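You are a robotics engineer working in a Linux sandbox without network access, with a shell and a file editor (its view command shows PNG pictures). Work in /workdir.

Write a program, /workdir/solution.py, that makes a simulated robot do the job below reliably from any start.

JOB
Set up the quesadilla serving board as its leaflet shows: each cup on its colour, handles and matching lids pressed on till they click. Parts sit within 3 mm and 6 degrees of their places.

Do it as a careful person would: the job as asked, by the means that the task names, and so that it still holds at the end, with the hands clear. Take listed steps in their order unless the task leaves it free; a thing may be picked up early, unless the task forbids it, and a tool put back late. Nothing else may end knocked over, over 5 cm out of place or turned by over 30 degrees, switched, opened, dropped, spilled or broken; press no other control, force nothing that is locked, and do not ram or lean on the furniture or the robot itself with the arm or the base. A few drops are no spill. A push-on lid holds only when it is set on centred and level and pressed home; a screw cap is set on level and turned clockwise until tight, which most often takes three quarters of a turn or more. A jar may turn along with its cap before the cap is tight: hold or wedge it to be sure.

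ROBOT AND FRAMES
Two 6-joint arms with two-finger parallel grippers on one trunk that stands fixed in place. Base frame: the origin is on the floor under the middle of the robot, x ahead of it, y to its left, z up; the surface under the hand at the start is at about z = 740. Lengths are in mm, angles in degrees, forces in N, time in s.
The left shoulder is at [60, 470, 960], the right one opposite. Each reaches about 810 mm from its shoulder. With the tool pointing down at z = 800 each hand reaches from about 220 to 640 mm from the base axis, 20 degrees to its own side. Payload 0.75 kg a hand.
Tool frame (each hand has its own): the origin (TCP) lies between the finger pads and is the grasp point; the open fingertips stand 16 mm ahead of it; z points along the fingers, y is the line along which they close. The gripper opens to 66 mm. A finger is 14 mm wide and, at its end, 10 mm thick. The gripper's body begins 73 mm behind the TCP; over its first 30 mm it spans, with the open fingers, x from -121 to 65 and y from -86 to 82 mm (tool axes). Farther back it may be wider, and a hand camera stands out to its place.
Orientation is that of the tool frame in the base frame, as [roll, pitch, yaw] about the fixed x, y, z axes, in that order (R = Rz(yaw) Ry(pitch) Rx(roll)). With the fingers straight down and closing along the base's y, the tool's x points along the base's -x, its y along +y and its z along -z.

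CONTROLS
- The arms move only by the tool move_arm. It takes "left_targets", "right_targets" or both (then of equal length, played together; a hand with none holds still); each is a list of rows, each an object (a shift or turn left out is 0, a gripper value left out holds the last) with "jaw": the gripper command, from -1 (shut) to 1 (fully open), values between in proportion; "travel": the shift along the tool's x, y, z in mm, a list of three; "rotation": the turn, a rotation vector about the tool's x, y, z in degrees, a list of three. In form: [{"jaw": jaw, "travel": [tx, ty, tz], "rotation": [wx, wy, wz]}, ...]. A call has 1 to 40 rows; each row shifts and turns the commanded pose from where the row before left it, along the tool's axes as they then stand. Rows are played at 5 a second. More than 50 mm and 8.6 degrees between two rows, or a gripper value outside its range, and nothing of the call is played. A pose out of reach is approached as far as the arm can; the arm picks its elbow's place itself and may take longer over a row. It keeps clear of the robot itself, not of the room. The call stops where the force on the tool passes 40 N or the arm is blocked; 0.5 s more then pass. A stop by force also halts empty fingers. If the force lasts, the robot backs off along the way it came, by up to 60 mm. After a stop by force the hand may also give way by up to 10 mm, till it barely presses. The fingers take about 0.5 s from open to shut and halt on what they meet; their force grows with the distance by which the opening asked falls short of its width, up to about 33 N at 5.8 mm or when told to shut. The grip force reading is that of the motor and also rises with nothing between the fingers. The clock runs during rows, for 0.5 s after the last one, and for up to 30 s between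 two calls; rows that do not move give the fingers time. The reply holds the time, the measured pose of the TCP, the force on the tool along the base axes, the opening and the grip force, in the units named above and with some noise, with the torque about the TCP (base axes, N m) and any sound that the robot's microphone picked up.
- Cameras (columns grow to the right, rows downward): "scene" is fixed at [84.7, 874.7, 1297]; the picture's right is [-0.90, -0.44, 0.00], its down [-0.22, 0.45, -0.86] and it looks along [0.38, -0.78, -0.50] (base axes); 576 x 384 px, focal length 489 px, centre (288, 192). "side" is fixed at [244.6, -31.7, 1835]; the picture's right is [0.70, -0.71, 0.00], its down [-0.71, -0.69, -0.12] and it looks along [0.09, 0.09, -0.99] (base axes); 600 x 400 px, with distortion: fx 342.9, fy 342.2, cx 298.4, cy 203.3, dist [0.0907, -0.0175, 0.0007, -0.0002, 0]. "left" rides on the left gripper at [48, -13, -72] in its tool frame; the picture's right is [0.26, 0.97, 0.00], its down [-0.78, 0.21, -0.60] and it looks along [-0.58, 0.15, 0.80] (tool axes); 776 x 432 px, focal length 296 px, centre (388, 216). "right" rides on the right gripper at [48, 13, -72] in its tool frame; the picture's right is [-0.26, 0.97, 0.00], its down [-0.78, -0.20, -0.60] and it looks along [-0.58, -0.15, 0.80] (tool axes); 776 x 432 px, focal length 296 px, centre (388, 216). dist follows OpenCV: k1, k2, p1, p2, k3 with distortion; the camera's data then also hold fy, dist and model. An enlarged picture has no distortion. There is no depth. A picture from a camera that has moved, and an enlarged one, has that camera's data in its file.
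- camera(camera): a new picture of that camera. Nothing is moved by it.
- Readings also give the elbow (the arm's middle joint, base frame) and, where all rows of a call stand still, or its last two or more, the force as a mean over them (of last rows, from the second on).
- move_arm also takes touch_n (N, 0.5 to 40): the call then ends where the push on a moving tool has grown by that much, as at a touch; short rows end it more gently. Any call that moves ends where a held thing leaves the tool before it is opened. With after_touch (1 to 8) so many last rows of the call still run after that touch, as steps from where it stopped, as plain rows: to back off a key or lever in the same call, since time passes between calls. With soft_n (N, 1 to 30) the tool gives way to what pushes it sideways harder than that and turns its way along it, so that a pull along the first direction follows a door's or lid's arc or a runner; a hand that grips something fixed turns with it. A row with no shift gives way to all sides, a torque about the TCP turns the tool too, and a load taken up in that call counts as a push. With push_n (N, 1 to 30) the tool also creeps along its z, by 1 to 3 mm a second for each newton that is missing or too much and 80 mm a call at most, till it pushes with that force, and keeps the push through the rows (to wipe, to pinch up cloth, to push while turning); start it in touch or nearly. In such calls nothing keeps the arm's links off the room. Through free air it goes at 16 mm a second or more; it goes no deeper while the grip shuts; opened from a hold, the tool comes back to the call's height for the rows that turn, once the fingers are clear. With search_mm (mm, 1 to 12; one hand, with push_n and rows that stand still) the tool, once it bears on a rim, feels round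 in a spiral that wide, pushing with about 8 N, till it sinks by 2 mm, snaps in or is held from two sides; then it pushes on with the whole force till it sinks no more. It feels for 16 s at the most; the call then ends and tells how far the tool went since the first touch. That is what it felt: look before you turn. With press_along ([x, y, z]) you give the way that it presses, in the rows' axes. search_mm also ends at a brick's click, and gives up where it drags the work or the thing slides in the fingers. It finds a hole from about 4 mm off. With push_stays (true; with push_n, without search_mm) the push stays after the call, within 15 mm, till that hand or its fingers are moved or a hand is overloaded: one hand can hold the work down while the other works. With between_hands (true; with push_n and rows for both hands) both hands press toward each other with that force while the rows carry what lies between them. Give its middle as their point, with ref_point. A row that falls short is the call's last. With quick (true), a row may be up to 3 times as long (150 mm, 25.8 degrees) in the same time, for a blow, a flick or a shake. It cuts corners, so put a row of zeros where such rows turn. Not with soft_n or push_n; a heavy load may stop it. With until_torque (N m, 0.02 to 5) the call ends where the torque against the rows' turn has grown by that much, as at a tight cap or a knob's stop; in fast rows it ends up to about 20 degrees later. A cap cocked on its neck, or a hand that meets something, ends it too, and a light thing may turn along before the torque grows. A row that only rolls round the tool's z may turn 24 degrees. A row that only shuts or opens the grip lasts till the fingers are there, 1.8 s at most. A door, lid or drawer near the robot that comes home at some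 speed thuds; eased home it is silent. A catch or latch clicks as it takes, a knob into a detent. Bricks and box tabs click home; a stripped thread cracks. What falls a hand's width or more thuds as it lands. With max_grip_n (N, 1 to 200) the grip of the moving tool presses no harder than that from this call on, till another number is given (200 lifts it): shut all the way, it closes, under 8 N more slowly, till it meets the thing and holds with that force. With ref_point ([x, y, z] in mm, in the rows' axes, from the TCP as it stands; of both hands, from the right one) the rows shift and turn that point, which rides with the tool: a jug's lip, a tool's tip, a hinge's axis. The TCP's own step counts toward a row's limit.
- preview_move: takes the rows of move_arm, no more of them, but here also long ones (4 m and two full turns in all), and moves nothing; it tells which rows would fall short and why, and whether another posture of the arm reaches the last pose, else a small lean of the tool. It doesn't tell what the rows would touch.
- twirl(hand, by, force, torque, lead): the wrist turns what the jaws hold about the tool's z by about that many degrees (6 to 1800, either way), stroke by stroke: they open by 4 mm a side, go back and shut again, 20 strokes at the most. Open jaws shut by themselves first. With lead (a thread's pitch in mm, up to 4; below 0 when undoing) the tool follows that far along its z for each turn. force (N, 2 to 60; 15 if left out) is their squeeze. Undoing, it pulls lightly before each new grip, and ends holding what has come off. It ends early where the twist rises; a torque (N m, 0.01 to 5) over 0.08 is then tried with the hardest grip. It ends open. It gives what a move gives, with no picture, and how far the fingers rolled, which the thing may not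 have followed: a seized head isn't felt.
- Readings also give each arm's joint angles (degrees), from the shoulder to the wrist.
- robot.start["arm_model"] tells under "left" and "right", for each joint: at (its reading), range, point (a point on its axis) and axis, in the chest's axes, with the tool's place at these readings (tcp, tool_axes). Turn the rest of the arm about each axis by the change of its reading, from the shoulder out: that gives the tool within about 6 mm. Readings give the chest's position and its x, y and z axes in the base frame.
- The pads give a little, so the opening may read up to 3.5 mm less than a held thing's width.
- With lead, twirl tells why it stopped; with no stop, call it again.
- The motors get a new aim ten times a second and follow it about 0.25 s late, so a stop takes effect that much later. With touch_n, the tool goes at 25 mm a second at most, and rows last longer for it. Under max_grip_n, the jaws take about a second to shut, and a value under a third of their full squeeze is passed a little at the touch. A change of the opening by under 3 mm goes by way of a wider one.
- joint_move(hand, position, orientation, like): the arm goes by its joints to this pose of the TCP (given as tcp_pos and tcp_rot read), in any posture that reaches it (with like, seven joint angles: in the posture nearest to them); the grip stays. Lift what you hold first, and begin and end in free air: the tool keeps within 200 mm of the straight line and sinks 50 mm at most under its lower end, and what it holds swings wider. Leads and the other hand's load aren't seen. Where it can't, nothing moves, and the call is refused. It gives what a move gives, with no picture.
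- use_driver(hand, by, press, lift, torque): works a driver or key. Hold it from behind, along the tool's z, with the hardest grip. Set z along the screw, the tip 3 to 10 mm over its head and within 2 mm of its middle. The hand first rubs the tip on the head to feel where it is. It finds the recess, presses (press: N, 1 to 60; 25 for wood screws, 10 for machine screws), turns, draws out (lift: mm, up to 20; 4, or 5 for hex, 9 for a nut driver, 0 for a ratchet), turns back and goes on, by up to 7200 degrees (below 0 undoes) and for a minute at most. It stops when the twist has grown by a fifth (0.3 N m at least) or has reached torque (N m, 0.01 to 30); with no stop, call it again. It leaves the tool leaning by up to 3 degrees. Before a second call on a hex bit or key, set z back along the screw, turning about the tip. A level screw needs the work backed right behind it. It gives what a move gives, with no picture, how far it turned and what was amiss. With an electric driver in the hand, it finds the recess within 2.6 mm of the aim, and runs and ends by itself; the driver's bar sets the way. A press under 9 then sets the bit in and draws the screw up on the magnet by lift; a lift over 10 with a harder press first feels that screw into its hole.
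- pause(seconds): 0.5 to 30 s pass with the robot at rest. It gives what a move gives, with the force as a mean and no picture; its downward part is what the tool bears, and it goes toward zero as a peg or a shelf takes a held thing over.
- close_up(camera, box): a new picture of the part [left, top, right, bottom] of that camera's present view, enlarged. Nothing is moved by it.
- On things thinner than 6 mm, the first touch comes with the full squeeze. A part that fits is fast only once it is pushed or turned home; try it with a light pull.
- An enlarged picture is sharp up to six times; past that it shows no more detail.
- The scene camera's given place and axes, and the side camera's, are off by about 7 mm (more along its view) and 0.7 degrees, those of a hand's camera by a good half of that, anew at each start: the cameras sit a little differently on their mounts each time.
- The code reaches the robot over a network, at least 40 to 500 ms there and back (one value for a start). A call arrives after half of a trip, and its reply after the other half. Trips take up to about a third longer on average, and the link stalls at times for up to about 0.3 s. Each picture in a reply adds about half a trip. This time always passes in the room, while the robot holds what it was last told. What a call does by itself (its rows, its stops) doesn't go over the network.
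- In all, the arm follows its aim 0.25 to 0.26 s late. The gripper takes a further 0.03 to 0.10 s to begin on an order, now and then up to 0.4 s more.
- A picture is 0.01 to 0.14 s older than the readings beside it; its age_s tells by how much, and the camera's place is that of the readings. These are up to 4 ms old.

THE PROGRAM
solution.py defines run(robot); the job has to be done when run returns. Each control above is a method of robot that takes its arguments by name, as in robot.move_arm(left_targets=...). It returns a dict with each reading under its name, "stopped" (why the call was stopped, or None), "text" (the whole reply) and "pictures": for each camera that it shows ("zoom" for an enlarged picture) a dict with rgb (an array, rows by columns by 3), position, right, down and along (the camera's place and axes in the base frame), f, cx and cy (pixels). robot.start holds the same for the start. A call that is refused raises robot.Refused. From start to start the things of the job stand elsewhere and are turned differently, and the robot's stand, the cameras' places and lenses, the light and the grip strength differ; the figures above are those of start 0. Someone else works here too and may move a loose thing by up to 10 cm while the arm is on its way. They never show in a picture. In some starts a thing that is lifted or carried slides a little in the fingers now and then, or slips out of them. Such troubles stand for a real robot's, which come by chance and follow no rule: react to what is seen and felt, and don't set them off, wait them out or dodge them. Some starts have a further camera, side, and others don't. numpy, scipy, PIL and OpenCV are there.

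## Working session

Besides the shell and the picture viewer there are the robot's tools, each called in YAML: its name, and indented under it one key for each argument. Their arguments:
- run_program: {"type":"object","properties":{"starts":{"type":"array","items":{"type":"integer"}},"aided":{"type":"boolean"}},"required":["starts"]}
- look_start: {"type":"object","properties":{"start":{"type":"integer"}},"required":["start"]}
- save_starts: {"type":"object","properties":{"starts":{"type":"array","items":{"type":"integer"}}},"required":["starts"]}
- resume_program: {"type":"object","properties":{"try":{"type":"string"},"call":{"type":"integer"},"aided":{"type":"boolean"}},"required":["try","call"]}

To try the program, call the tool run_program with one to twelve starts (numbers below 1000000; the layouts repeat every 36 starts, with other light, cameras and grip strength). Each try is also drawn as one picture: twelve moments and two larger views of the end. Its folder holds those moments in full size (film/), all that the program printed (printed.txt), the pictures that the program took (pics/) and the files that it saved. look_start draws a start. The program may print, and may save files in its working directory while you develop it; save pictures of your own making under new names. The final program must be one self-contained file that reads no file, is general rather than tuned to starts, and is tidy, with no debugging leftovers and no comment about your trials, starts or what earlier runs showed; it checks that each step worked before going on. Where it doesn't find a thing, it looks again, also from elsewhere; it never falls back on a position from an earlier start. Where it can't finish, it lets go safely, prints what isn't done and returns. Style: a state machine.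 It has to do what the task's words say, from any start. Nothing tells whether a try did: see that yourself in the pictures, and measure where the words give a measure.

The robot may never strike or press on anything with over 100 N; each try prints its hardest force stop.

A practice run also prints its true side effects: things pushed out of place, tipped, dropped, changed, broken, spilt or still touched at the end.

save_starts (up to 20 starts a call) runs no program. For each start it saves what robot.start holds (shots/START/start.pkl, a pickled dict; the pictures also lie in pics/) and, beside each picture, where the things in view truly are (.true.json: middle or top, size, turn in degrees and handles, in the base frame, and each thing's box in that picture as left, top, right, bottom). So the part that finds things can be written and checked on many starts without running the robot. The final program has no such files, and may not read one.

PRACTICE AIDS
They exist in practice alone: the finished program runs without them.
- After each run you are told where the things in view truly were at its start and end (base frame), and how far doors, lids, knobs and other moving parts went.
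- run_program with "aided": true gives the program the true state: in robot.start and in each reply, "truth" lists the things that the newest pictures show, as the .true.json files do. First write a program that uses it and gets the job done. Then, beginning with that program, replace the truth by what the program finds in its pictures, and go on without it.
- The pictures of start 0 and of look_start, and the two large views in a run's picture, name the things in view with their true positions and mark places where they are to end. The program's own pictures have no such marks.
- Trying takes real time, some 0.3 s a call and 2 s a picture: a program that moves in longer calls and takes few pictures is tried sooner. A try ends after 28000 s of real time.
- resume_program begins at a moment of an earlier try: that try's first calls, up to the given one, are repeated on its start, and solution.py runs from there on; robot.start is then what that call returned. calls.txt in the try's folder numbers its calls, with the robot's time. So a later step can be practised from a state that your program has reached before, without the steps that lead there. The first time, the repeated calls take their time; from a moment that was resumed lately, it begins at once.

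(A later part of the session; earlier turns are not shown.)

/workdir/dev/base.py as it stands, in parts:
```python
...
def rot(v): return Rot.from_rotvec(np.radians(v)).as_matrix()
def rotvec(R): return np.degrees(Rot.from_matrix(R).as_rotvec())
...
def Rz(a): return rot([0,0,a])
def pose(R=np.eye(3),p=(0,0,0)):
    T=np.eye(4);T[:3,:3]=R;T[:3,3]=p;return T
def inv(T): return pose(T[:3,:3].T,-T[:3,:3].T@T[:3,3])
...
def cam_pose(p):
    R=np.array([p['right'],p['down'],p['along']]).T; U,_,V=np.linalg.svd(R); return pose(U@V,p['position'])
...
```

View /tmp/m.png

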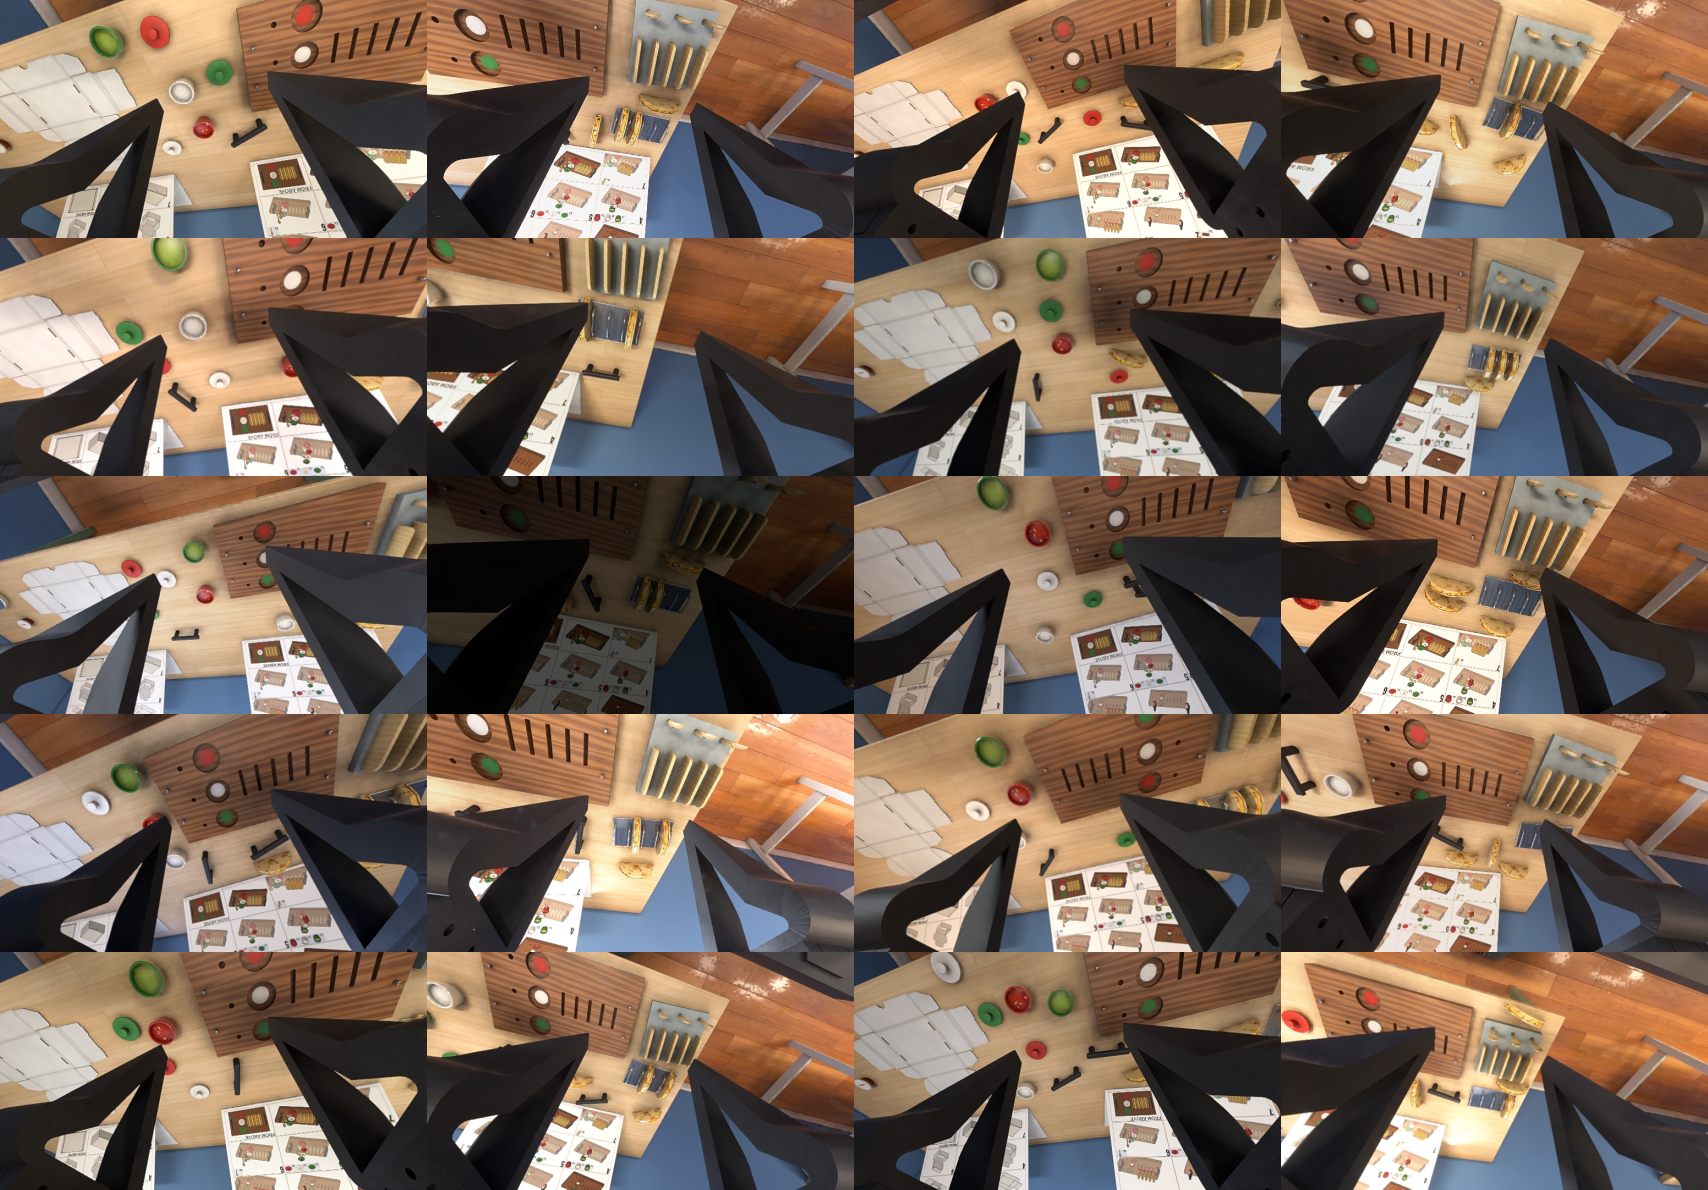

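```bash
cd /workdir; cat > dev/v0.py <<'E'
from base import *
from scipy.optimize import least_squares
SL=[-112,-83,-54,-25,4]
def seg(a,b,step,trim=0.):
    a,b=np.array(a,float),np.array(b,float); L=np.linalg.norm(b-a); n=max(1,int((L-2*trim)/step)); t=(b-a)/L
    s=trim+(np.arange(n)+.5)/n*(L-2*trim); return a+s[:,None]*t, np.tile(t,(n,1))
def ring(c,r,n):
    a=np.arange(n)*2*np.pi/n; z=0*a
    return np.array(c)+r*np.c_[np.cos(a),np.sin(a),z], np.c_[-np.sin(a),np.cos(a),z]
G0=dict(s0=-112,pitch=29,sw=7.2,sl=51.2,wu=54,wv=63,wr=24,dr=14,dz=-10,hu=105,hv=63,hr=4.8,bu=160,bv=100)
def board(g=G0):
    "counter-clockwise outlines; w = inside minus outside"
    P,T,W,K=[],[],[],[]
    def add(pt,w,k): P.append(pt[0]);T.append(pt[1]);W.append(np.tile(w,(len(pt[0]),1)));K.extend([k]*len(pt[0]))
    def lin(a,b,n,tr):
        a,b=np.array(a,float),np.array(b,float); L=np.linalg.norm(b-a); t=(b-a)/L
        return a+(tr+(np.arange(n)+.5)/n*(L-2*tr))[:,None]*t, np.tile(t,(n,1))
    for i in range(5):
        u=g['s0']+g['pitch']*i; a,b=g['sw']/2,g['sl']/2
        c=[(u-a,-b,0),(u+a,-b,0),(u+a,b,0),(u-a,b,0)]
        for j in range(4): add(lin(c[j],c[(j+1)%4],12 if j%2 else 3,1.5),[-1,0,0],0)
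    for v,w in ((-1,[0,1,0]),(0,[1,0,0]),(1,[0,-1,0])):
        add(ring((g['wu'],v*g['wv'],g['dz']),g['dr'],24),w,1)
        add(ring((g['wu'],v*g['wv'],0),g['wr'],32),[-1,0,0],2)
        add(ring((g['hu'],v*g['hv'],0),g['hr'],12),[-1,0,0],3)
    a,b=g['bu'],g['bv']; c=[(-a,-b,0),(a,-b,0),(a,b,0),(-a,b,0)]
    for j in range(4): add(lin(c[j],c[(j+1)%4],20 if j%2 else 32,3),[-1,0,0],4)
    return np.vstack(P),np.vstack(T),np.vstack(W).astype('f4'),np.array(K)
def feats(rgb):
    x=rgb.astype('f4'); s=np.percentile(x[::4,::4].mean(2),85); x=x/s
    y=x@np.float32([.3,.59,.11]); l=np.log(x+.06)
    return np.dstack([np.sqrt(y+.01)*2,(l[...,0]-l[...,1])*.7,(l[...,1]-l[...,2])*.7])
def fmask(rgb):
    x=cv2.GaussianBlur(rgb.astype('f4'),(0,0),1.5); s=np.percentile(x.mean(2),85)
    m=((x[...,0]<.42*s)&(x[...,0]<1.35*x[...,2]+.03*s)).astype('u1'); m=cv2.morphologyEx(m,cv2.MORPH_OPEN,np.ones((9,9)))
    n,l,st,_=cv2.connectedComponentsWithStats(m); out=np.zeros_like(m)
    for i in range(1,n):
        if st[i,4]>6000: out|=(l==i)
    return cv2.dilate(out,np.ones((11,11)))
def proj(p,M,P):
    X=P@M[:3,:3].T+M[:3,3]; z=np.maximum(X[:,2],1)
    return np.c_[p['cx']-.5+p['f']*X[:,0]/z,p['cy']-.5+p['f']*X[:,1]/z],X
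def board_vis(M,P,T,K):
    c=inv(M)[:3,3]; ok=np.ones(len(P),bool); out=np.c_[T[:,1],-T[:,0],0*T[:,0]]
    facing=((c-P)*out).sum(1)>0
    ok&=~((K==4)&facing); ok&=~((K==2)&facing&False)
    d=K==1; top=P[d]+(c-P[d])*((0-P[d,2])/(c[2]-P[d,2]))[:,None]; cen=P[d]-out[d]*14
    ok[d]&=np.linalg.norm((top-cen)[:,:2],axis=1)<22
    return ok
def profiles(F,p,M,P,T,W,L,sig):
    u,X=proj(p,M,P); u2,_=proj(p,M,P+T*.5); t=u2-u; t/=np.linalg.norm(t,axis=1)[:,None]+1e-9
    n=np.c_[t[:,1],-t[:,0]]   # inward for counter-clockwise seen from above
    k=np.arange(-L-1,L+2); Fb=cv2.GaussianBlur(F,(0,0),sig) if sig>.3 else F
    S=0
    for o in (-1,0,1):
        g=(u+o*t)[:,None]+k[None,:,None]*n[:,None]; S=S+cv2.remap(Fb,g.astype('f4'),None,cv2.INTER_LINEAR,borderMode=cv2.BORDER_REPLICATE)/3
    D=(S[:,2:]-S[:,:-2])/2; return u,n,X,(D*W[:,None]).sum(2)
def jac(p,X,n,c):
    z=X[:,2]; g=np.c_[n[:,0]*p['f']/z,n[:,1]*p['f']/z,-(n[:,0]*X[:,0]+n[:,1]*X[:,1])*p['f']/z**2]
    return np.c_[g,np.cross(X-c,g)*np.pi/180]
def upd(M,d,c): return pose(np.eye(3),c+d[:3])@pose(rot(d[3:]))@pose(np.eye(3),-c)@M
def fit_board(p,M,coarse=True,g=G0):
    F=feats(p['rgb']); mask=fmask(p['rgb']); P0,T0,W0,K0=board(g); h,w=mask.shape; rng=np.random.default_rng(0)
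    def vis(M):
        u,X=proj(p,M,P0); ok=board_vis(M,P0,T0,K0)&(X[:,2]>20)&(u[:,0]>4)&(u[:,0]<w-5)&(u[:,1]>4)&(u[:,1]<h-5)
        ok[ok]&=mask[u[ok,1].astype(int),u[ok,0].astype(int)]==0; return ok
    if coarse:
        Fb=cv2.GaussianBlur(F,(0,0),2.); gx=cv2.Sobel(Fb,-1,1,0)/8; gy=cv2.Sobel(Fb,-1,0,1)/8; gx[mask>0]=0; gy[mask>0]=0
        u,X=proj(p,M,P0); ok=board_vis(M,P0,T0,K0)&(X[:,2]>20)&(K0!=2); P,T,W=P0[ok],T0[ok],W0[ok]; u,X=proj(p,M,P); u2,_=proj(p,M,P+T*.5); t=u2-u; t/=np.linalg.norm(t,axis=1)[:,None]; n=np.c_[t[:,1],-t[:,0]]
        ch=np.abs(W).argmax(1); sg=W.sum(1); c=np.array([0,0,87.]); sd=np.array([4,4,4,3,3,3.]); mu=np.zeros(6); C=np.diag(sd**2)
        for it in range(8):
            d=rng.multivariate_normal(mu,C,6000 if it==0 else 1000); Y=np.einsum('mij,nj->mni',rot(d[:,3:]),X-c)+c+d[:,None,:3]
            U=np.clip(p['cx']+p['f']*Y[...,0]/Y[...,2],0,w-1).astype(int); V=np.clip(p['cy']+p['f']*Y[...,1]/Y[...,2],0,h-1).astype(int)
            s=(np.clip((gx[V,U,ch]*n[:,0]+gy[V,U,ch]*n[:,1])*sg,-.03,.06)*((U>0)&(U<w-1)&(V>0)&(V<h-1))).sum(1)
            e=d[np.argsort(-s)[:25]]; mu=e[:5].mean(0); C=np.cov(e.T)*.8+np.diag((sd*.08)**2)
        M=upd(M,e[0],c)
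    for L,sig in ((7,1.2),(5,1),(3,.8),(3,.5),(2,.5)):
        ok=vis(M); P,T,W,K=P0[ok],T0[ok],W0[ok],K0[ok]
        if len(P)<30: return M,None
        u,n,X,Rp=profiles(F,p,M,P,T,W,L,sig); i=Rp[:,1:-1].argmax(1)+1; r=np.arange(len(P)); a,b,cc=Rp[r,i-1],Rp[r,i],Rp[r,i+1]
        off=i-L+np.clip((a-cc)/(2*(a-2*b+cc)-1e-9),-.5,.5); w0=np.clip(b/.08,0,1)**2*(b>=a)*(b>=cc)*np.where(K==2,.1,np.where(K==4,.3,1))
        c=X.mean(0); J=jac(p,X,n,c); d=np.zeros(6)
        for _ in range(8):
            res=off-J@d; ww=w0/(1+(res/(L*.25))**2)**2; H=J.T@(J*ww[:,None])+np.eye(6)*1e-3; d=np.linalg.solve(H,J.T@(ww*off))
        M=upd(M,d,c)
    res=off-J@d; J0=jac(p,X,n,np.array([0,0,87.]))
    return M,dict(n=ww.sum(),rms=np.sqrt((ww*res**2).sum()/ww.sum()),frac=ww.sum()/np.where(K==2,.1,np.where(K==4,.3,1)).sum(),idx=np.where(ok)[0],uv=u+n*off[:,None],nn=n,w=ww,H=J0.T@(J0*ww[:,None]))
def draw(p,M,P,k=1):
    im=cv2.resize(p['rgb'][...,::-1],None,fx=k,fy=k).copy(); u,X=proj(p,M,P)
    for x in u[X[:,2]>10]: cv2.circle(im,tuple(((x+.5)*k*16-8).astype(int)),12,(0,255,255),-1,cv2.LINE_AA,4)
    return im
E
cat > /tmp/a.py <<'E'
import sys,time; sys.path.insert(0,'dev')
from v0 import *
np.set_printoptions(suppress=True,precision=2,linewidth=200)
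for run in ('005_start4','005_start6','005_start14'):
    D=pickle.load(open(f'runs/{run}/cal.pkl','rb')); B=pose(Rz(D['B']['yaw']),D['B']['centre'][:2]+[764]); ims=[]; t0=time.time()
    for d in D['data']:
        p=d['pic']; M0=inv(cam_pose(p))@B; M,info=fit_board(p,M0); d['M']=M; d['info']=info
        E=M0@inv(M); tcp=np.array([0,-3,87.4,1])
        if run.endswith('4') and len(run)==10: print(d['hand'],rotvec(E[:3,:3]),(E@tcp-tcp)[:3],{k:round(info[k],2) for k in('n','rms','frac')} if info else None)
        ims.append(draw(p,M,board()[0]))
    print(run,time.time()-t0,np.array([d['info']['frac'] if d['info'] else 0 for d in D['data']]))
    pickle.dump(D,open(f'/tmp/{run}.pkl','wb'))
cv2.imwrite('/tmp/m.png',np.vstack([np.hstack([ims[i],ims[i+32]]) for i in range(3)]))
E
python3 /tmp/a.py
```

```text
left [-1.92 -2.11  2.11] [-7.73  0.42 -8.25] {'n': np.float64(99.41), 'rms': np.float64(0.25), 'frac': np.float64(0.54)}
left [-0.19 -0.23  3.38] [-0.99  3.62 -4.25] {'n': np.float64(138.58), 'rms': np.float64(0.22), 'frac': np.float64(0.61)}
left [-1.14 -0.92  3.29] [-4.19  8.21 -4.11] {'n': np.float64(131.27), 'rms': np.float64(0.21), 'frac': np.float64(0.62)}
left [-1.07 -2.71  1.48] [-4.59 -3.75 -8.96] {'n': np.float64(162.65), 'rms': np.float64(0.2), 'frac': np.float64(0.65)}
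left [ 0.45 -2.9   1.62] [ -5.08  -6.63 -15.05] {'n': np.float64(167.55), 'rms': np.float64(0.18), 'frac': np.float64(0.71)}
left [-2.28 -2.39  1.84] [-2.22 -3.36 -8.37] {'n': np.float64(171.8), 'rms': np.float64(0.2), 'frac': np.float64(0.69)}
left [ 0.3  -3.14  1.45] [ -0.46  -7.34 -13.61] {'n': np.float64(194.18), 'rms': np.float64(0.17), 'frac': np.float64(0.73)}
left [-1.94 -0.6   3.01] [-4.08 -0.34 -7.49] {'n': np.float64(187.55), 'rms': np.float64(0.18), 'frac': np.float64(0.7)}
left [-0.17 -2.97  1.17] [-0.58 -4.73 -9.67] {'n': np.float64(207.53), 'rms': np.float64(0.12), 'frac': np.float64(0.86)}
left [-1.85 -0.91  2.71] [-6.19 -0.25 -6.02] {'n': np.float64(176.92), 'rms': np.float64(0.17), 'frac': np.float64(0.68)}
left [ 0.85 -2.79  1.36] [  0.5   -5.95 -10.28] {'n': np.float64(205.84), 'rms': np.float64(0.17), 'frac': np.float64(0.77)}
left [-0.06 -0.09  3.38] [-1.23  2.94 -4.55] {'n': np.float64(176.85), 'rms': np.float64(0.18), 'frac': np.float64(0.71)}
left [ 0.17 -0.28  3.23] [-0.3   3.42 -4.51] {'n': np.float64(191.13), 'rms': np.float64(0.17), 'frac': np.float64(0.71)}
left [-1.9  -2.7   1.66] [-3.25 -3.95 -8.77] {'n': np.float64(188.88), 'rms': np.float64(0.18), 'frac': np.float64(0.71)}
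left [-1.74 -2.35  1.73] [-5.77 -2.23 -7.06] {'n': np.float64(196.31), 'rms': np.float64(0.17), 'frac': np.float64(0.76)}
left [-2.49 -1.72  2.2 ] [-1.15 -2.66 -6.82] {'n': np.float64(143.57), 'rms': np.float64(0.18), 'frac': np.float64(0.62)}
left [ 0.67 -2.98  1.32] [  0.94  -5.7  -10.54] {'n': np.float64(213.02), 'rms': np.float64(0.15), 'frac': np.float64(0.81)}
left [-1.99 -1.44  2.47] [-7.06  0.91 -8.31] {'n': np.float64(172.94), 'rms': np.float64(0.16), 'frac': np.float64(0.76)}
left [-0.79 -3.    1.36] [ -5.02  -4.73 -10.61] {'n': np.float64(197.72), 'rms': np.float64(0.17), 'frac': np.float64(0.74)}
left [-0.78 -2.87  1.3 ] [-5.48 -4.55 -9.28] {'n': np.float64(183.23), 'rms': np.float64(0.18), 'frac': np.float64(0.74)}
left [-1.43 -0.68  2.88] [-4.42  1.86 -4.08] {'n': np.float64(146.0), 'rms': np.float64(0.2), 'frac': np.float64(0.67)}
left [-1.73 -2.66  1.52] [-3.36 -2.94 -9.57] {'n': np.float64(172.22), 'rms': np.float64(0.17), 'frac': np.float64(0.71)}
left [ 0.74 -2.94  1.24] [  0.65  -5.36 -10.26] {'n': np.float64(213.37), 'rms': np.float64(0.15), 'frac': np.float64(0.82)}
left [ 1.44 -2.27  1.66] [ 1.8  -3.52 -8.99] {'n': np.float64(165.05), 'rms': np.float64(0.12), 'frac': np.float64(0.84)}
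left [ 1.41 -2.05  2.28] [  6.36  -3.25 -12.51] {'n': np.float64(171.18), 'rms': np.float64(0.11), 'frac': np.float64(0.89)}
left [ 0.88 -2.71  1.36] [  0.27  -5.51 -10.16] {'n': np.float64(210.45), 'rms': np.float64(0.18), 'frac': np.float64(0.73)}
left [ 1.51 -2.07  1.68] [ 0.92 -1.48 -8.34] {'n': np.float64(181.59), 'rms': np.float64(0.17), 'frac': np.float64(0.75)}
left [ 0.76 -2.81  1.45] [  0.55  -4.73 -10.9 ] {'n': np.float64(190.94), 'rms': np.float64(0.15), 'frac': np.float64(0.81)}
left [-1.9  -1.13  2.54] [-6.45 -0.13 -5.79] {'n': np.float64(181.82), 'rms': np.float64(0.18), 'frac': np.float64(0.73)}
left [ 0.58 -2.89  1.42] [  1.18  -3.09 -10.39] {'n': np.float64(208.76), 'rms': np.float64(0.14), 'frac': np.float64(0.83)}
left [-1.23 -0.3   3.06] [-5.05  2.18 -3.99] {'n': np.float64(128.43), 'rms': np.float64(0.19), 'frac': np.float64(0.68)}
left [-1.47 -2.49  1.6 ] [-4.63 -4.34 -8.3 ] {'n': np.float64(168.08), 'rms': np.float64(0.17), 'frac': np.float64(0.66)}
right [1.19 1.08 0.12] [-2.53  1.36 -2.24] {'n': np.float64(130.48), 'rms': np.float64(0.28), 'frac': np.float64(0.51)}
right [0.38 1.09 0.58] [-0.6   3.19 -1.5 ] {'n': np.float64(136.06), 'rms': np.float64(0.26), 'frac': np.float64(0.49)}
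right [-1.41  0.28  0.03] [-2.09  1.69 -2.37] {'n': np.float64(125.78), 'rms': np.float64(0.26), 'frac': np.float64(0.49)}
right [-0.23  0.53  0.32] [-0.29 -0.89 -1.84] {'n': np.float64(131.75), 'rms': np.float64(0.25), 'frac': np.float64(0.49)}
right [1.33 0.83 0.37] [-1.2   2.68 -1.47] {'n': np.float64(120.1), 'rms': np.float64(0.26), 'frac': np.float64(0.49)}
right [ 1.56  0.8  -0.08] [-1.35  1.64 -1.59] {'n': np.float64(122.05), 'rms': np.float64(0.24), 'frac': np.float64(0.54)}
right [-0.48  1.05  0.9 ] [-2.44  2.59 -1.76] {'n': np.float64(109.11), 'rms': np.float64(0.27), 'frac': np.float64(0.47)}
right [-0.2   1.12  0.59] [-1.26  3.87 -1.6 ] {'n': np.float64(128.25), 'rms': np.float64(0.24), 'frac': np.float64(0.51)}
right [0.7  1.09 0.38] [-2.07  0.47 -2.5 ] {'n': np.float64(128.95), 'rms': np.float64(0.27), 'frac': np.float64(0.49)}
right [ 1.33  0.3  -0.52] [-2.56  2.14 -2.78] {'n': np.float64(174.92), 'rms': np.float64(0.23), 'frac': np.float64(0.6)}
right [1.38 0.54 0.14] [-1.69  1.99 -1.63] {'n': np.float64(123.83), 'rms': np.float64(0.25), 'frac': np.float64(0.52)}
right [0.03 1.14 0.87] [-2.5   3.34 -0.74] {'n': np.float64(108.89), 'rms': np.float64(0.26), 'frac': np.float64(0.47)}
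right [ 1.57 -0.19 -0.47] [-1.37  2.79 -0.75] {'n': np.float64(120.35), 'rms': np.float64(0.24), 'frac': np.float64(0.57)}
right [0.9  0.63 0.06] [-2.12  0.33 -1.79] {'n': np.float64(132.45), 'rms': np.float64(0.27), 'frac': np.float64(0.5)}
right [ 1.43  0.19 -0.31] [-0.09  1.94 -3.39] {'n': np.float64(113.12), 'rms': np.float64(0.24), 'frac': np.float64(0.53)}
right [-1.13  0.48  0.01] [-2.12  3.07 -2.2 ] {'n': np.float64(146.72), 'rms': np.float64(0.23), 'frac': np.float64(0.54)}
right [0.04 0.42 0.45] [-2.33  0.75 -3.01] {'n': np.float64(137.53), 'rms': np.float64(0.22), 'frac': np.float64(0.54)}
right [-1.2   1.35  0.13] [-0.61  0.45 -1.19] {'n': np.float64(138.98), 'rms': np.float64(0.27), 'frac': np.float64(0.48)}
right [-0.15  1.13  0.65] [-0.34  4.67 -1.31] {'n': np.float64(128.62), 'rms': np.float64(0.26), 'frac': np.float64(0.48)}
right [-1.75  0.64 -0.19] [-1.06  1.11 -1.71] {'n': np.float64(103.74), 'rms': np.float64(0.28), 'frac': np.float64(0.45)}
right [0.69 1.58 0.38] [-1.39  1.18 -1.24] {'n': np.float64(88.3), 'rms': np.float64(0.23), 'frac': np.float64(0.51)}
right [ 0.8  -0.4  -0.21] [ 0.55  1.25 -3.35] {'n': np.float64(152.66), 'rms': np.float64(0.24), 'frac': np.float64(0.53)}
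right [-1.57  0.52  0.08] [-0.8   0.42 -1.37] {'n': np.float64(109.4), 'rms': np.float64(0.28), 'frac': np.float64(0.47)}
right [ 0.33 -0.26 -0.76] [-2.23  1.58 -0.7 ] {'n': np.float64(68.4), 'rms': np.float64(0.24), 'frac': np.float64(0.54)}
right [-0.51  1.89  0.48] [-1.57  1.32 -2.45] {'n': np.float64(114.28), 'rms': np.float64(0.27), 'frac': np.float64(0.49)}
right [1.21 0.56 0.14] [-2.52  0.81 -1.34] {'n': np.float64(136.99), 'rms': np.float64(0.25), 'frac': np.float64(0.51)}
right [0.82 0.31 0.29] [-2.39  1.55 -1.25] {'n': np.float64(133.2), 'rms': np.float64(0.26), 'frac': np.float64(0.5)}
right [-0.33  1.93  0.37] [-1.73  0.21 -2.34] {'n': np.float64(134.14), 'rms': np.float64(0.28), 'frac': np.float64(0.49)}
right [0.57 0.78 0.34] [-0.56  2.34 -2.07] {'n': np.float64(117.3), 'rms': np.float64(0.25), 'frac': np.float64(0.54)}
right [-1.46  0.03 -0.07] [-3.41  2.81 -3.16] {'n': np.float64(133.44), 'rms': np.float64(0.22), 'frac': np.float64(0.53)}
right [ 0.88 -0.41 -0.08] [ 1.5   1.28 -3.77] {'n': np.float64(120.64), 'rms': np.float64(0.26), 'frac': np.float64(0.51)}
right [ 0.52 -0.66 -0.26] [0.87 4.39 0.66] {'n': np.float64(135.33), 'rms': np.float64(0.28), 'frac': np.float64(0.47)}
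005_start4 113.06154561042786 [0.54 0.61 0.62 0.65 0.71 0.69 0.73 0.7  0.86 0.68 0.77 0.71 0.71 0.71 0.76 0.62 0.81 0.76 0.74 0.74 0.67 0.71 0.82 0.84 0.89 0.73 0.75 0.81 0.73 0.83 0.68 0.66 0.51 0.49 0.49 0.49 0.49 0.54 0.47
 0.51 0.49 0.6  0.52 0.47 0.57 0.5  0.53 0.54 0.54 0.48 0.48 0.45 0.51 0.53 0.47 0.54 0.49 0.51 0.5  0.49 0.54 0.53 0.51 0.47]
005_start6 109.50751662254333 [0.56 0.56 0.51 0.61 0.63 0.57 0.65 0.57 0.81 0.6  0.61 0.57 0.6  0.56 0.71 0.55 0.63 0.63 0.61 0.65 0.88 0.63 0.68 0.57 0.77 0.66 0.67 0.63 0.6  0.68 0.54 0.64 0.5  0.45 0.46 0.5  0.48 0.43 0.48
 0.57 0.45 0.37 0.5  0.48 0.45 0.56 0.51 0.47 0.48 0.51 0.51 0.45 0.46 0.56 0.47 0.54 0.57 0.47 0.53 0.52 0.46 0.46 0.45 0.46]
005_start14 116.817223072052 [0.81 0.77 0.77 0.71 0.7  0.79 0.77 0.68 0.85 0.72 0.7  0.7  0.74 0.74 0.78 0.69 0.63 0.72 0.79 0.77 0.72 0.69 0.77 0.8  0.74 0.74 0.82 0.72 0.71 0.72 0.72 0.8  0.51 0.54 0.53 0.49 0.49 0.46 0.53
 0.43 0.43 0.52 0.56 0.48 0.56 0.5  0.5  0.5  0.47 0.5  0.49 0.45 0.47 0.48 0.44 0.45 0.48 0.48 0.48 0.48 0.5  0.47 0.63 0.47]
```

```bash
cd /workdir; cat > /tmp/a.py <<'E'
import sys,time; sys.path.insert(0,'dev')
from v0 import *
np.set_printoptions(suppress=True,precision=2,linewidth=200)
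# refine board geometry with free camera poses
keys=['s0','pitch','sw','sl','wu','wv','wr','dr','dz','hu','hv','hr']
for run in ('005_start4','005_start6','005_start14'):
  D=pickle.load(open(f'/tmp/{run}.pkl','rb'))
  for hand in SH:
    g=dict(G0); A=np.zeros((12,12)); b=np.zeros(12); P0=board(g)[0]; dP=[board({**g,k:g[k]+1})[0]-P0 for k in keys]
    for d in D['data']:
        if d['hand']!=hand: continue
        i=d['info']; u,X=proj(d['pic'],d['M'],P0[i['idx']]); r=((i['uv']-u)*i['nn']).sum(1); J=jac(d['pic'],X,i['nn'],X.mean(0))
        G=np.array([(J[:,:3]*(q[i['idx']]@d['M'][:3,:3].T)).sum(1) for q in dP]).T; w=i['w'][:,None]
        G=G-J@np.linalg.solve(J.T@(J*w),J.T@(G*w)); A+=G.T@(G*w); b+=G.T@(r*w[:,0])
    x=np.linalg.solve(A+np.eye(12)*20,b); print(run,hand,{k:round(float(g[k]+v),2) for k,v in zip(keys,x)})
E
python3 /tmp/a.py
cat > /tmp/c.py <<'E'
import sys,time; sys.path.insert(0,'dev')
from v0 import *
np.set_printoptions(suppress=True,precision=2,linewidth=200)
def mount(h):
    s=1 if h=='left' else -1
    R=np.array([[.256*s,-.7757,-.5768],[.9667,.2054*s,.1528*s],[0,-.5966,.8024]]);U,_,V=np.linalg.svd(R)
    return pose(U@V,[48.2,-12.8*s,-72.6])
def chain(h,q):
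    R=Rz(q[0]); ax=[R[:,2],R[:,1]]; p=SH[h]; pt=[p,p]; R=R@Ry(q[1]); p=p+R[:,0]*L1; ax.append(R[:,1]); pt.append(p)
    R=R@Ry(q[2]); p=p+R[:,0]*L2; ax.append(R[:,0]); pt.append(p); R=R@Rx(q[3]); ax.append(R[:,1]); pt.append(p); R=R@Ry(q[4]); ax.append(R[:,0]); pt.append(p)
    return np.array(ax),np.array(pt)
def grav(h,q):
    ax,pt=chain(h,q); T=fk(h,q)
    ms=[(0.8,(pt[1]+pt[2])/2,1),(0.7,(pt[2]+pt[3])/2,2),(0.7,(T@[-10,0,-120,1])[:3],5)]
    return np.array([sum(m*np.cross(c-pt[j],[0,0,-9.81e-3])@ax[j] for m,c,k in ms if k>=j) for j in range(6)])
for run in ('005_start4','005_start6','005_start14'):
  D=pickle.load(open(f'/tmp/{run}.pkl','rb')); B=pose(Rz(D['B']['yaw']),D['B']['centre'][:2]+[764])
  for h in SH:
    ds=[d for d in D['data'] if d['hand']==h]
    Q=np.array([ik(h,cam_pose(d['pic'])@inv(mount(h)))[0] for d in ds]); Tt=[B@inv(d['M']) for d in ds]
    G=np.array([grav(h,q) for q in Q]); Qc=np.array([ik(h,d['cmd'])[0] for d in ds]); dirn=np.sign(np.diff(np.vstack([Qc[:1]*0,Qc]),axis=0))
    def res(x,use):
        o=[]
        for q,g,dd,T in zip(Q,G,dirn,Tt):
            dq=x[:6]+x[12:18]*g*use[0]+x[18:24]*dd*use[1]+use[2]*x[24:30]*np.tanh(g/.05)
            Tm=fk(h,q+dq)@pose(rot(x[9:12]),x[6:9]); E=inv(Tm)@T@inv(mount(h)); o.append(np.r_[Tm[:3,:3]@E[:3,3],Tm[:3,:3]@rotvec(E[:3,:3])*4])
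        return np.r_[np.ravel(o),x*.05]
    for use in ((0,0,0),(1,0,0),(1,1,0),(1,1,1)):
        r=least_squares(res,np.zeros(30),args=(use,),loss='soft_l1'); e=r.fun[:-30].reshape(-1,6)/[1,1,1,4,4,4]
        print(run,h,use,'rms',e.std(0))
        if use==(1,1,1): print('   off',r.x[:6],'mount',r.x[6:12],'\n   sag',r.x[12:18],'bl',r.x[18:24],'blg',r.x[24:])
    if run=='005_start4' and h=='left':
        Qt=np.array([ik(h,T@inv(mount(h))@inv(pose(rot(r.x[9:12]),r.x[6:9])))[0] for T in Tt])
        print(np.c_[Q,Qt-Q,G[:,1:]][:32])
E
python3 /tmp/c.py
```

```text
005_start4 left {'s0': -112.08, 'pitch': 29.02, 'sw': 7.12, 'sl': 51.16, 'wu': 54.03, 'wv': 63.01, 'wr': 23.98, 'dr': 14.01, 'dz': -9.24, 'hu': 105.05, 'hv': 63.05, 'hr': 4.66}
005_start4 right {'s0': -112.16, 'pitch': 29.04, 'sw': 6.7, 'sl': 50.91, 'wu': 53.99, 'wv': 63.05, 'wr': 23.93, 'dr': 14.01, 'dz': -9.45, 'hu': 105.09, 'hv': 63.12, 'hr': 4.59}
005_start6 left {'s0': -112.04, 'pitch': 29.02, 'sw': 7.01, 'sl': 51.02, 'wu': 54.08, 'wv': 63.04, 'wr': 23.98, 'dr': 14.02, 'dz': -9.44, 'hu': 105.07, 'hv': 63.05, 'hr': 4.6}
005_start6 right {'s0': -112.11, 'pitch': 29.03, 'sw': 6.88, 'sl': 50.96, 'wu': 54.01, 'wv': 63.06, 'wr': 23.95, 'dr': 14.03, 'dz': -9.53, 'hu': 105.09, 'hv': 63.1, 'hr': 4.6}
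005_start14 left {'s0': -112.14, 'pitch': 29.03, 'sw': 7.08, 'sl': 51.15, 'wu': 54.05, 'wv': 63.06, 'wr': 23.95, 'dr': 13.98, 'dz': -9.22, 'hu': 105.06, 'hv': 63.07, 'hr': 4.68}
005_start14 right {'s0': -112.11, 'pitch': 29.04, 'sw': 6.84, 'sl': 50.96, 'wu': 54.12, 'wv': 63.1, 'wr': 23.9, 'dr': 14.0, 'dz': -9.46, 'hu': 105.08, 'hv': 63.09, 'hr': 4.52}
005_start4 left (0, 0, 0) rms [0.71 0.89 0.71 0.26 0.29 0.12]
005_start4 left (1, 0, 0) rms [0.74 0.87 0.5  0.31 0.23 0.12]
005_start4 left (1, 1, 0) rms [0.75 0.87 0.48 0.32 0.22 0.13]
005_start4 left (1, 1, 1) rms [0.72 0.89 0.49 0.32 0.22 0.13]
   off [-0.8  -0.54  0.81  0.5  -2.22  0.87] mount [ 4.76 -2.91 -5.17 -0.14 -0.12  0.88] 
   sag [ 0.    0.07 -0.15  0.75  0.29  0.75] bl [ 0.01  0.01  0.02  0.02  0.1  -0.  ] blg [-0.   -0.54  0.81 -0.01 -0.13 -0.1 ]
[[ -59.    -57.69   86.85   21.24   50.67  -10.86   -0.76   -0.59    1.11    0.64   -2.06    0.82    5.76    2.88   -0.13    0.14    0.02]
 [ -44.84  -54.17   81.43    1.02   52.18   84.75   -0.91   -0.51    0.92    0.93   -2.03    0.49    6.01    2.85    0.05    0.11    0.01]
 [ -57.13  -67.09  106.94   35.8    31.2    45.37   -1.48   -0.3     0.66    1.84   -1.03   -0.66    4.71    2.61   -0.08    0.15    0.03]
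 [ -51.23  -62.15   89.94   -4.08   53.    -48.63   -0.67   -0.58    1.02    0.34   -2.15    1.08    5.39    2.86   -0.02    0.13   -0.01]
 [ -80.35  -67.94  101.84   36.84   55.84 -101.09   -1.15    0.01    0.23    0.08   -1.21    1.      4.66    2.63   -0.27   -0.06   -0.  ]
 [ -41.33  -80.83  111.46  -28.17   39.18  -22.39   -1.28   -1.07    1.54    1.2    -3.18    0.1     3.78    2.92    0.1     0.2    -0.03]
 [ -64.51  -72.59  102.55   19.29   46.54 -106.07   -1.43   -0.46    1.08    1.34   -1.91   -0.26    4.42    2.81   -0.17    0.09   -0.02]
 [ -33.93  -78.1   108.14  -16.15   45.16   36.16   -0.96   -1.14    1.42    0.92   -2.6     0.38    3.99    2.88    0.12    0.18   -0.  ]
 [ -39.92  -73.35   94.41  -15.11   54.01  -92.33   -1.05   -0.77    1.04    0.95   -2.23    0.33    4.57    3.02    0.05    0.13   -0.02]
 [ -40.33  -62.25   83.88   -0.04   67.98   19.59   -0.95   -0.79    1.28    0.69   -2.25    0.61    5.46    2.94    0.02    0.07    0.  ]
 [ -54.32  -54.26   64.58    0.6    79.72 -114.59   -0.73   -0.8     1.44    0.19   -2.44    1.1     6.17    3.01   -0.07   -0.03   -0.  ]
 [ -37.2   -58.99   79.09    0.34   70.89   92.72   -0.84   -0.87    1.3     0.48   -2.21    0.87    5.67    2.89    0.06   -0.01   -0.  ]
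 [ -34.46  -60.41   73.58    0.28   77.14   95.55   -0.91   -0.62    0.85    0.58   -1.75    0.83    5.67    3.      0.06   -0.01   -0.  ]
 [ -42.28  -83.18  111.05  -13.95   46.55  -33.99   -1.19   -1.06    1.49    0.99   -2.78    0.33    3.58    2.93    0.04    0.19   -0.02]
 [ -51.07  -46.41   61.72    0.34   74.46  -21.43   -0.49   -0.8     1.54    0.15   -2.59    1.37    6.77    3.05   -0.03    0.07    0.  ]
 [ -36.49  -65.82  105.47  -38.94   40.65   -8.59   -1.05   -0.87    1.38    0.89   -3.12    0.5     4.79    2.58    0.14    0.08   -0.03]
 [ -52.57  -65.91   84.65   -0.7    60.9  -112.13   -0.98   -0.76    1.32    0.62   -2.43    0.69    5.2     3.     -0.05    0.07   -0.01]
 [ -46.2   -87.98  119.87    6.29   39.17    9.78   -1.4    -0.96    1.      1.35   -1.71   -0.41    3.06    2.87   -0.02    0.24    0.01]
 [ -58.61  -51.86   74.93   10.09   61.46  -62.77   -0.72   -0.64    1.26    0.41   -2.3     1.      6.27    2.93   -0.13    0.08   -0.  ]
 [ -57.95  -52.61   67.38    0.76   76.46  -58.26   -0.61   -0.58    1.06    0.09   -2.21    1.23    6.29    3.01   -0.06    0.02    0.  ]
 [ -46.57  -55.1    75.05    0.43   70.79   43.07   -0.73   -0.5     0.96    0.33   -2.08    0.99    6.04    2.95    0.04    0.04   -0.  ]
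 [ -42.58  -72.49  106.76   -9.14   37.95  -35.97   -0.89   -0.96    1.5     0.96   -2.68    0.38    4.4     2.77    0.01    0.22   -0.02]
 [ -54.4   -54.09   75.26   -2.16   58.94 -113.07   -0.8    -0.78    1.49    0.55   -2.65    0.81    6.12    2.95   -0.04    0.07   -0.01]
 [ -45.3   -52.62   62.76    0.28   79.81 -135.02   -0.49   -1.1     1.86   -0.01   -2.6     1.32    6.27    2.99   -0.05   -0.05   -0.  ]
 [ -53.3   -77.    113.74   25.4    28.47 -163.12   -1.54   -0.56    0.97    2.24   -1.39   -1.22    3.88    2.67   -0.12    0.14   -0.03]
 [ -54.43  -40.04   47.24    0.64   82.58 -114.66   -0.58   -1.      1.9     0.12   -2.68    1.23    7.17    3.04   -0.07   -0.03   -0.  ]
 [ -36.77  -72.09   98.69  -25.19   42.14 -150.83   -0.78   -0.8     1.11    0.7    -2.37    0.58    4.58    2.92    0.13    0.11    0.01]
 [ -50.29  -57.78   77.45    4.11   60.76 -112.25   -0.7    -0.8     1.37    0.33   -2.27    1.07    5.86    2.98   -0.09    0.06   -0.01]
 [ -41.54  -72.3    89.78    0.42   73.58   18.26   -0.97   -0.77    1.11    0.39   -2.11    0.75    4.64    3.      0.02    0.06    0.  ]
 [ -43.75  -75.67  111.57  -16.87   24.96 -119.95   -1.27   -0.63    0.81    2.86   -2.08   -1.69    4.07    2.74    0.02    0.22   -0.02]
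 [ -44.51  -50.36   62.91   -0.01   77.34   45.3    -0.93   -0.67    1.23    0.74   -2.25    0.65    6.51    3.07    0.05    0.05    0.  ]
 [ -47.66  -59.19   88.46   -6.14   53.73  -43.95   -0.87   -0.55    1.11    0.75   -2.31    0.63    5.58    2.81   -0.      0.11   -0.01]]
005_start4 right (0, 0, 0) rms [0.63 0.69 0.58 0.18 0.27 0.15]
005_start4 right (1, 0, 0) rms [0.62 0.65 0.54 0.18 0.28 0.14]
005_start4 right (1, 1, 0) rms [0.6  0.66 0.54 0.19 0.27 0.14]
005_start4 right (1, 1, 1) rms [0.62 0.67 0.55 0.18 0.26 0.14]
   off [-0.45 -0.22 -0.1   1.6   1.27 -0.77] mount [ 0.22 -1.55 -1.2  -0.13 -0.09 -0.76] 
   sag [-0.    0.    0.27  0.02  0.46 -8.44] bl [ 0.   -0.02 -0.05  0.03 -0.04  0.03] blg [ 0.   -0.22 -0.1  -0.   -1.97  0.19]
005_start6 left (0, 0, 0) rms [0.75 1.31 0.87 0.18 0.22 0.14]
005_start6 left (1, 0, 0) rms [0.79 1.03 0.86 0.19 0.25 0.13]
005_start6 left (1, 1, 0) rms [0.79 1.02 0.86 0.18 0.22 0.14]
005_start6 left (1, 1, 1) rms [0.8  1.02 0.86 0.17 0.22 0.14]
   off [ 0.76  0.18  1.27 -1.34  1.37  0.93] mount [ 0.02 -3.35 -0.79  0.17  0.15  0.93] 
   sag [-0.    0.03 -1.03 -0.77  0.31  2.67] bl [-0.01  0.06  0.1  -0.06  0.1  -0.  ] blg [ 0.    0.18  1.27 -0.03 -0.16 -0.06]
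005_start6 right (0, 0, 0) rms [0.79 1.1  0.82 0.31 0.26 0.12]
005_start6 right (1, 0, 0) rms [0.74 1.05 0.7  0.32 0.25 0.12]
005_start6 right (1, 1, 0) rms [0.77 1.06 0.66 0.32 0.24 0.12]
005_start6 right (1, 1, 1) rms [0.77 1.06 0.66 0.32 0.24 0.11]
   off [ 0.33  0.55 -0.24 -2.18  1.54 -0.82] mount [-1.5  -3.49  6.51 -0.34  0.28 -0.82] 
   sag [-0.   -0.06 -0.19  0.83  0.21 -3.6 ] bl [-0.02  0.01 -0.01  0.   -0.08  0.  ] blg [ 0.    0.55 -0.24 -0.06  0.04  0.13]
005_start14 left (0, 0, 0) rms [0.79 0.7  0.61 0.12 0.19 0.09]
005_start14 left (1, 0, 0) rms [0.75 0.63 0.32 0.15 0.21 0.08]
005_start14 left (1, 1, 0) rms [0.76 0.58 0.34 0.14 0.2  0.08]
005_start14 left (1, 1, 1) rms [0.76 0.59 0.35 0.14 0.2  0.08]
   off [ 0.02 -0.49  0.17 -0.7  -1.25 -0.88] mount [-0.22  0.53  5.22 -0.23  0.24 -0.88] 
   sag [0.   0.06 0.16 0.09 0.08 1.27] bl [ 0.04 -0.02 -0.04  0.03 -0.04  0.05] blg [ 0.   -0.49  0.17  0.03 -0.01 -0.05]
005_start14 right (0, 0, 0) rms [1.   1.18 1.07 0.3  0.44 0.16]
005_start14 right (1, 0, 0) rms [0.92 1.08 0.85 0.35 0.32 0.16]
005_start14 right (1, 1, 0) rms [0.91 1.04 0.83 0.35 0.32 0.15]
005_start14 right (1, 1, 1) rms [0.91 1.05 0.83 0.36 0.33 0.15]
   off [ 1.5  -0.8   0.74 -1.43 -3.43  0.66] mount [ 5.56  1.43 -0.92  0.22  0.06  0.66] 
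   sag [ 0.    0.09  0.02 -0.7  -2.37 -0.5 ] bl [ 0.   -0.01 -0.04 -0.1  -0.01  0.02] blg [-0.   -0.8   0.74  0.09 -0.07  0.11]
```

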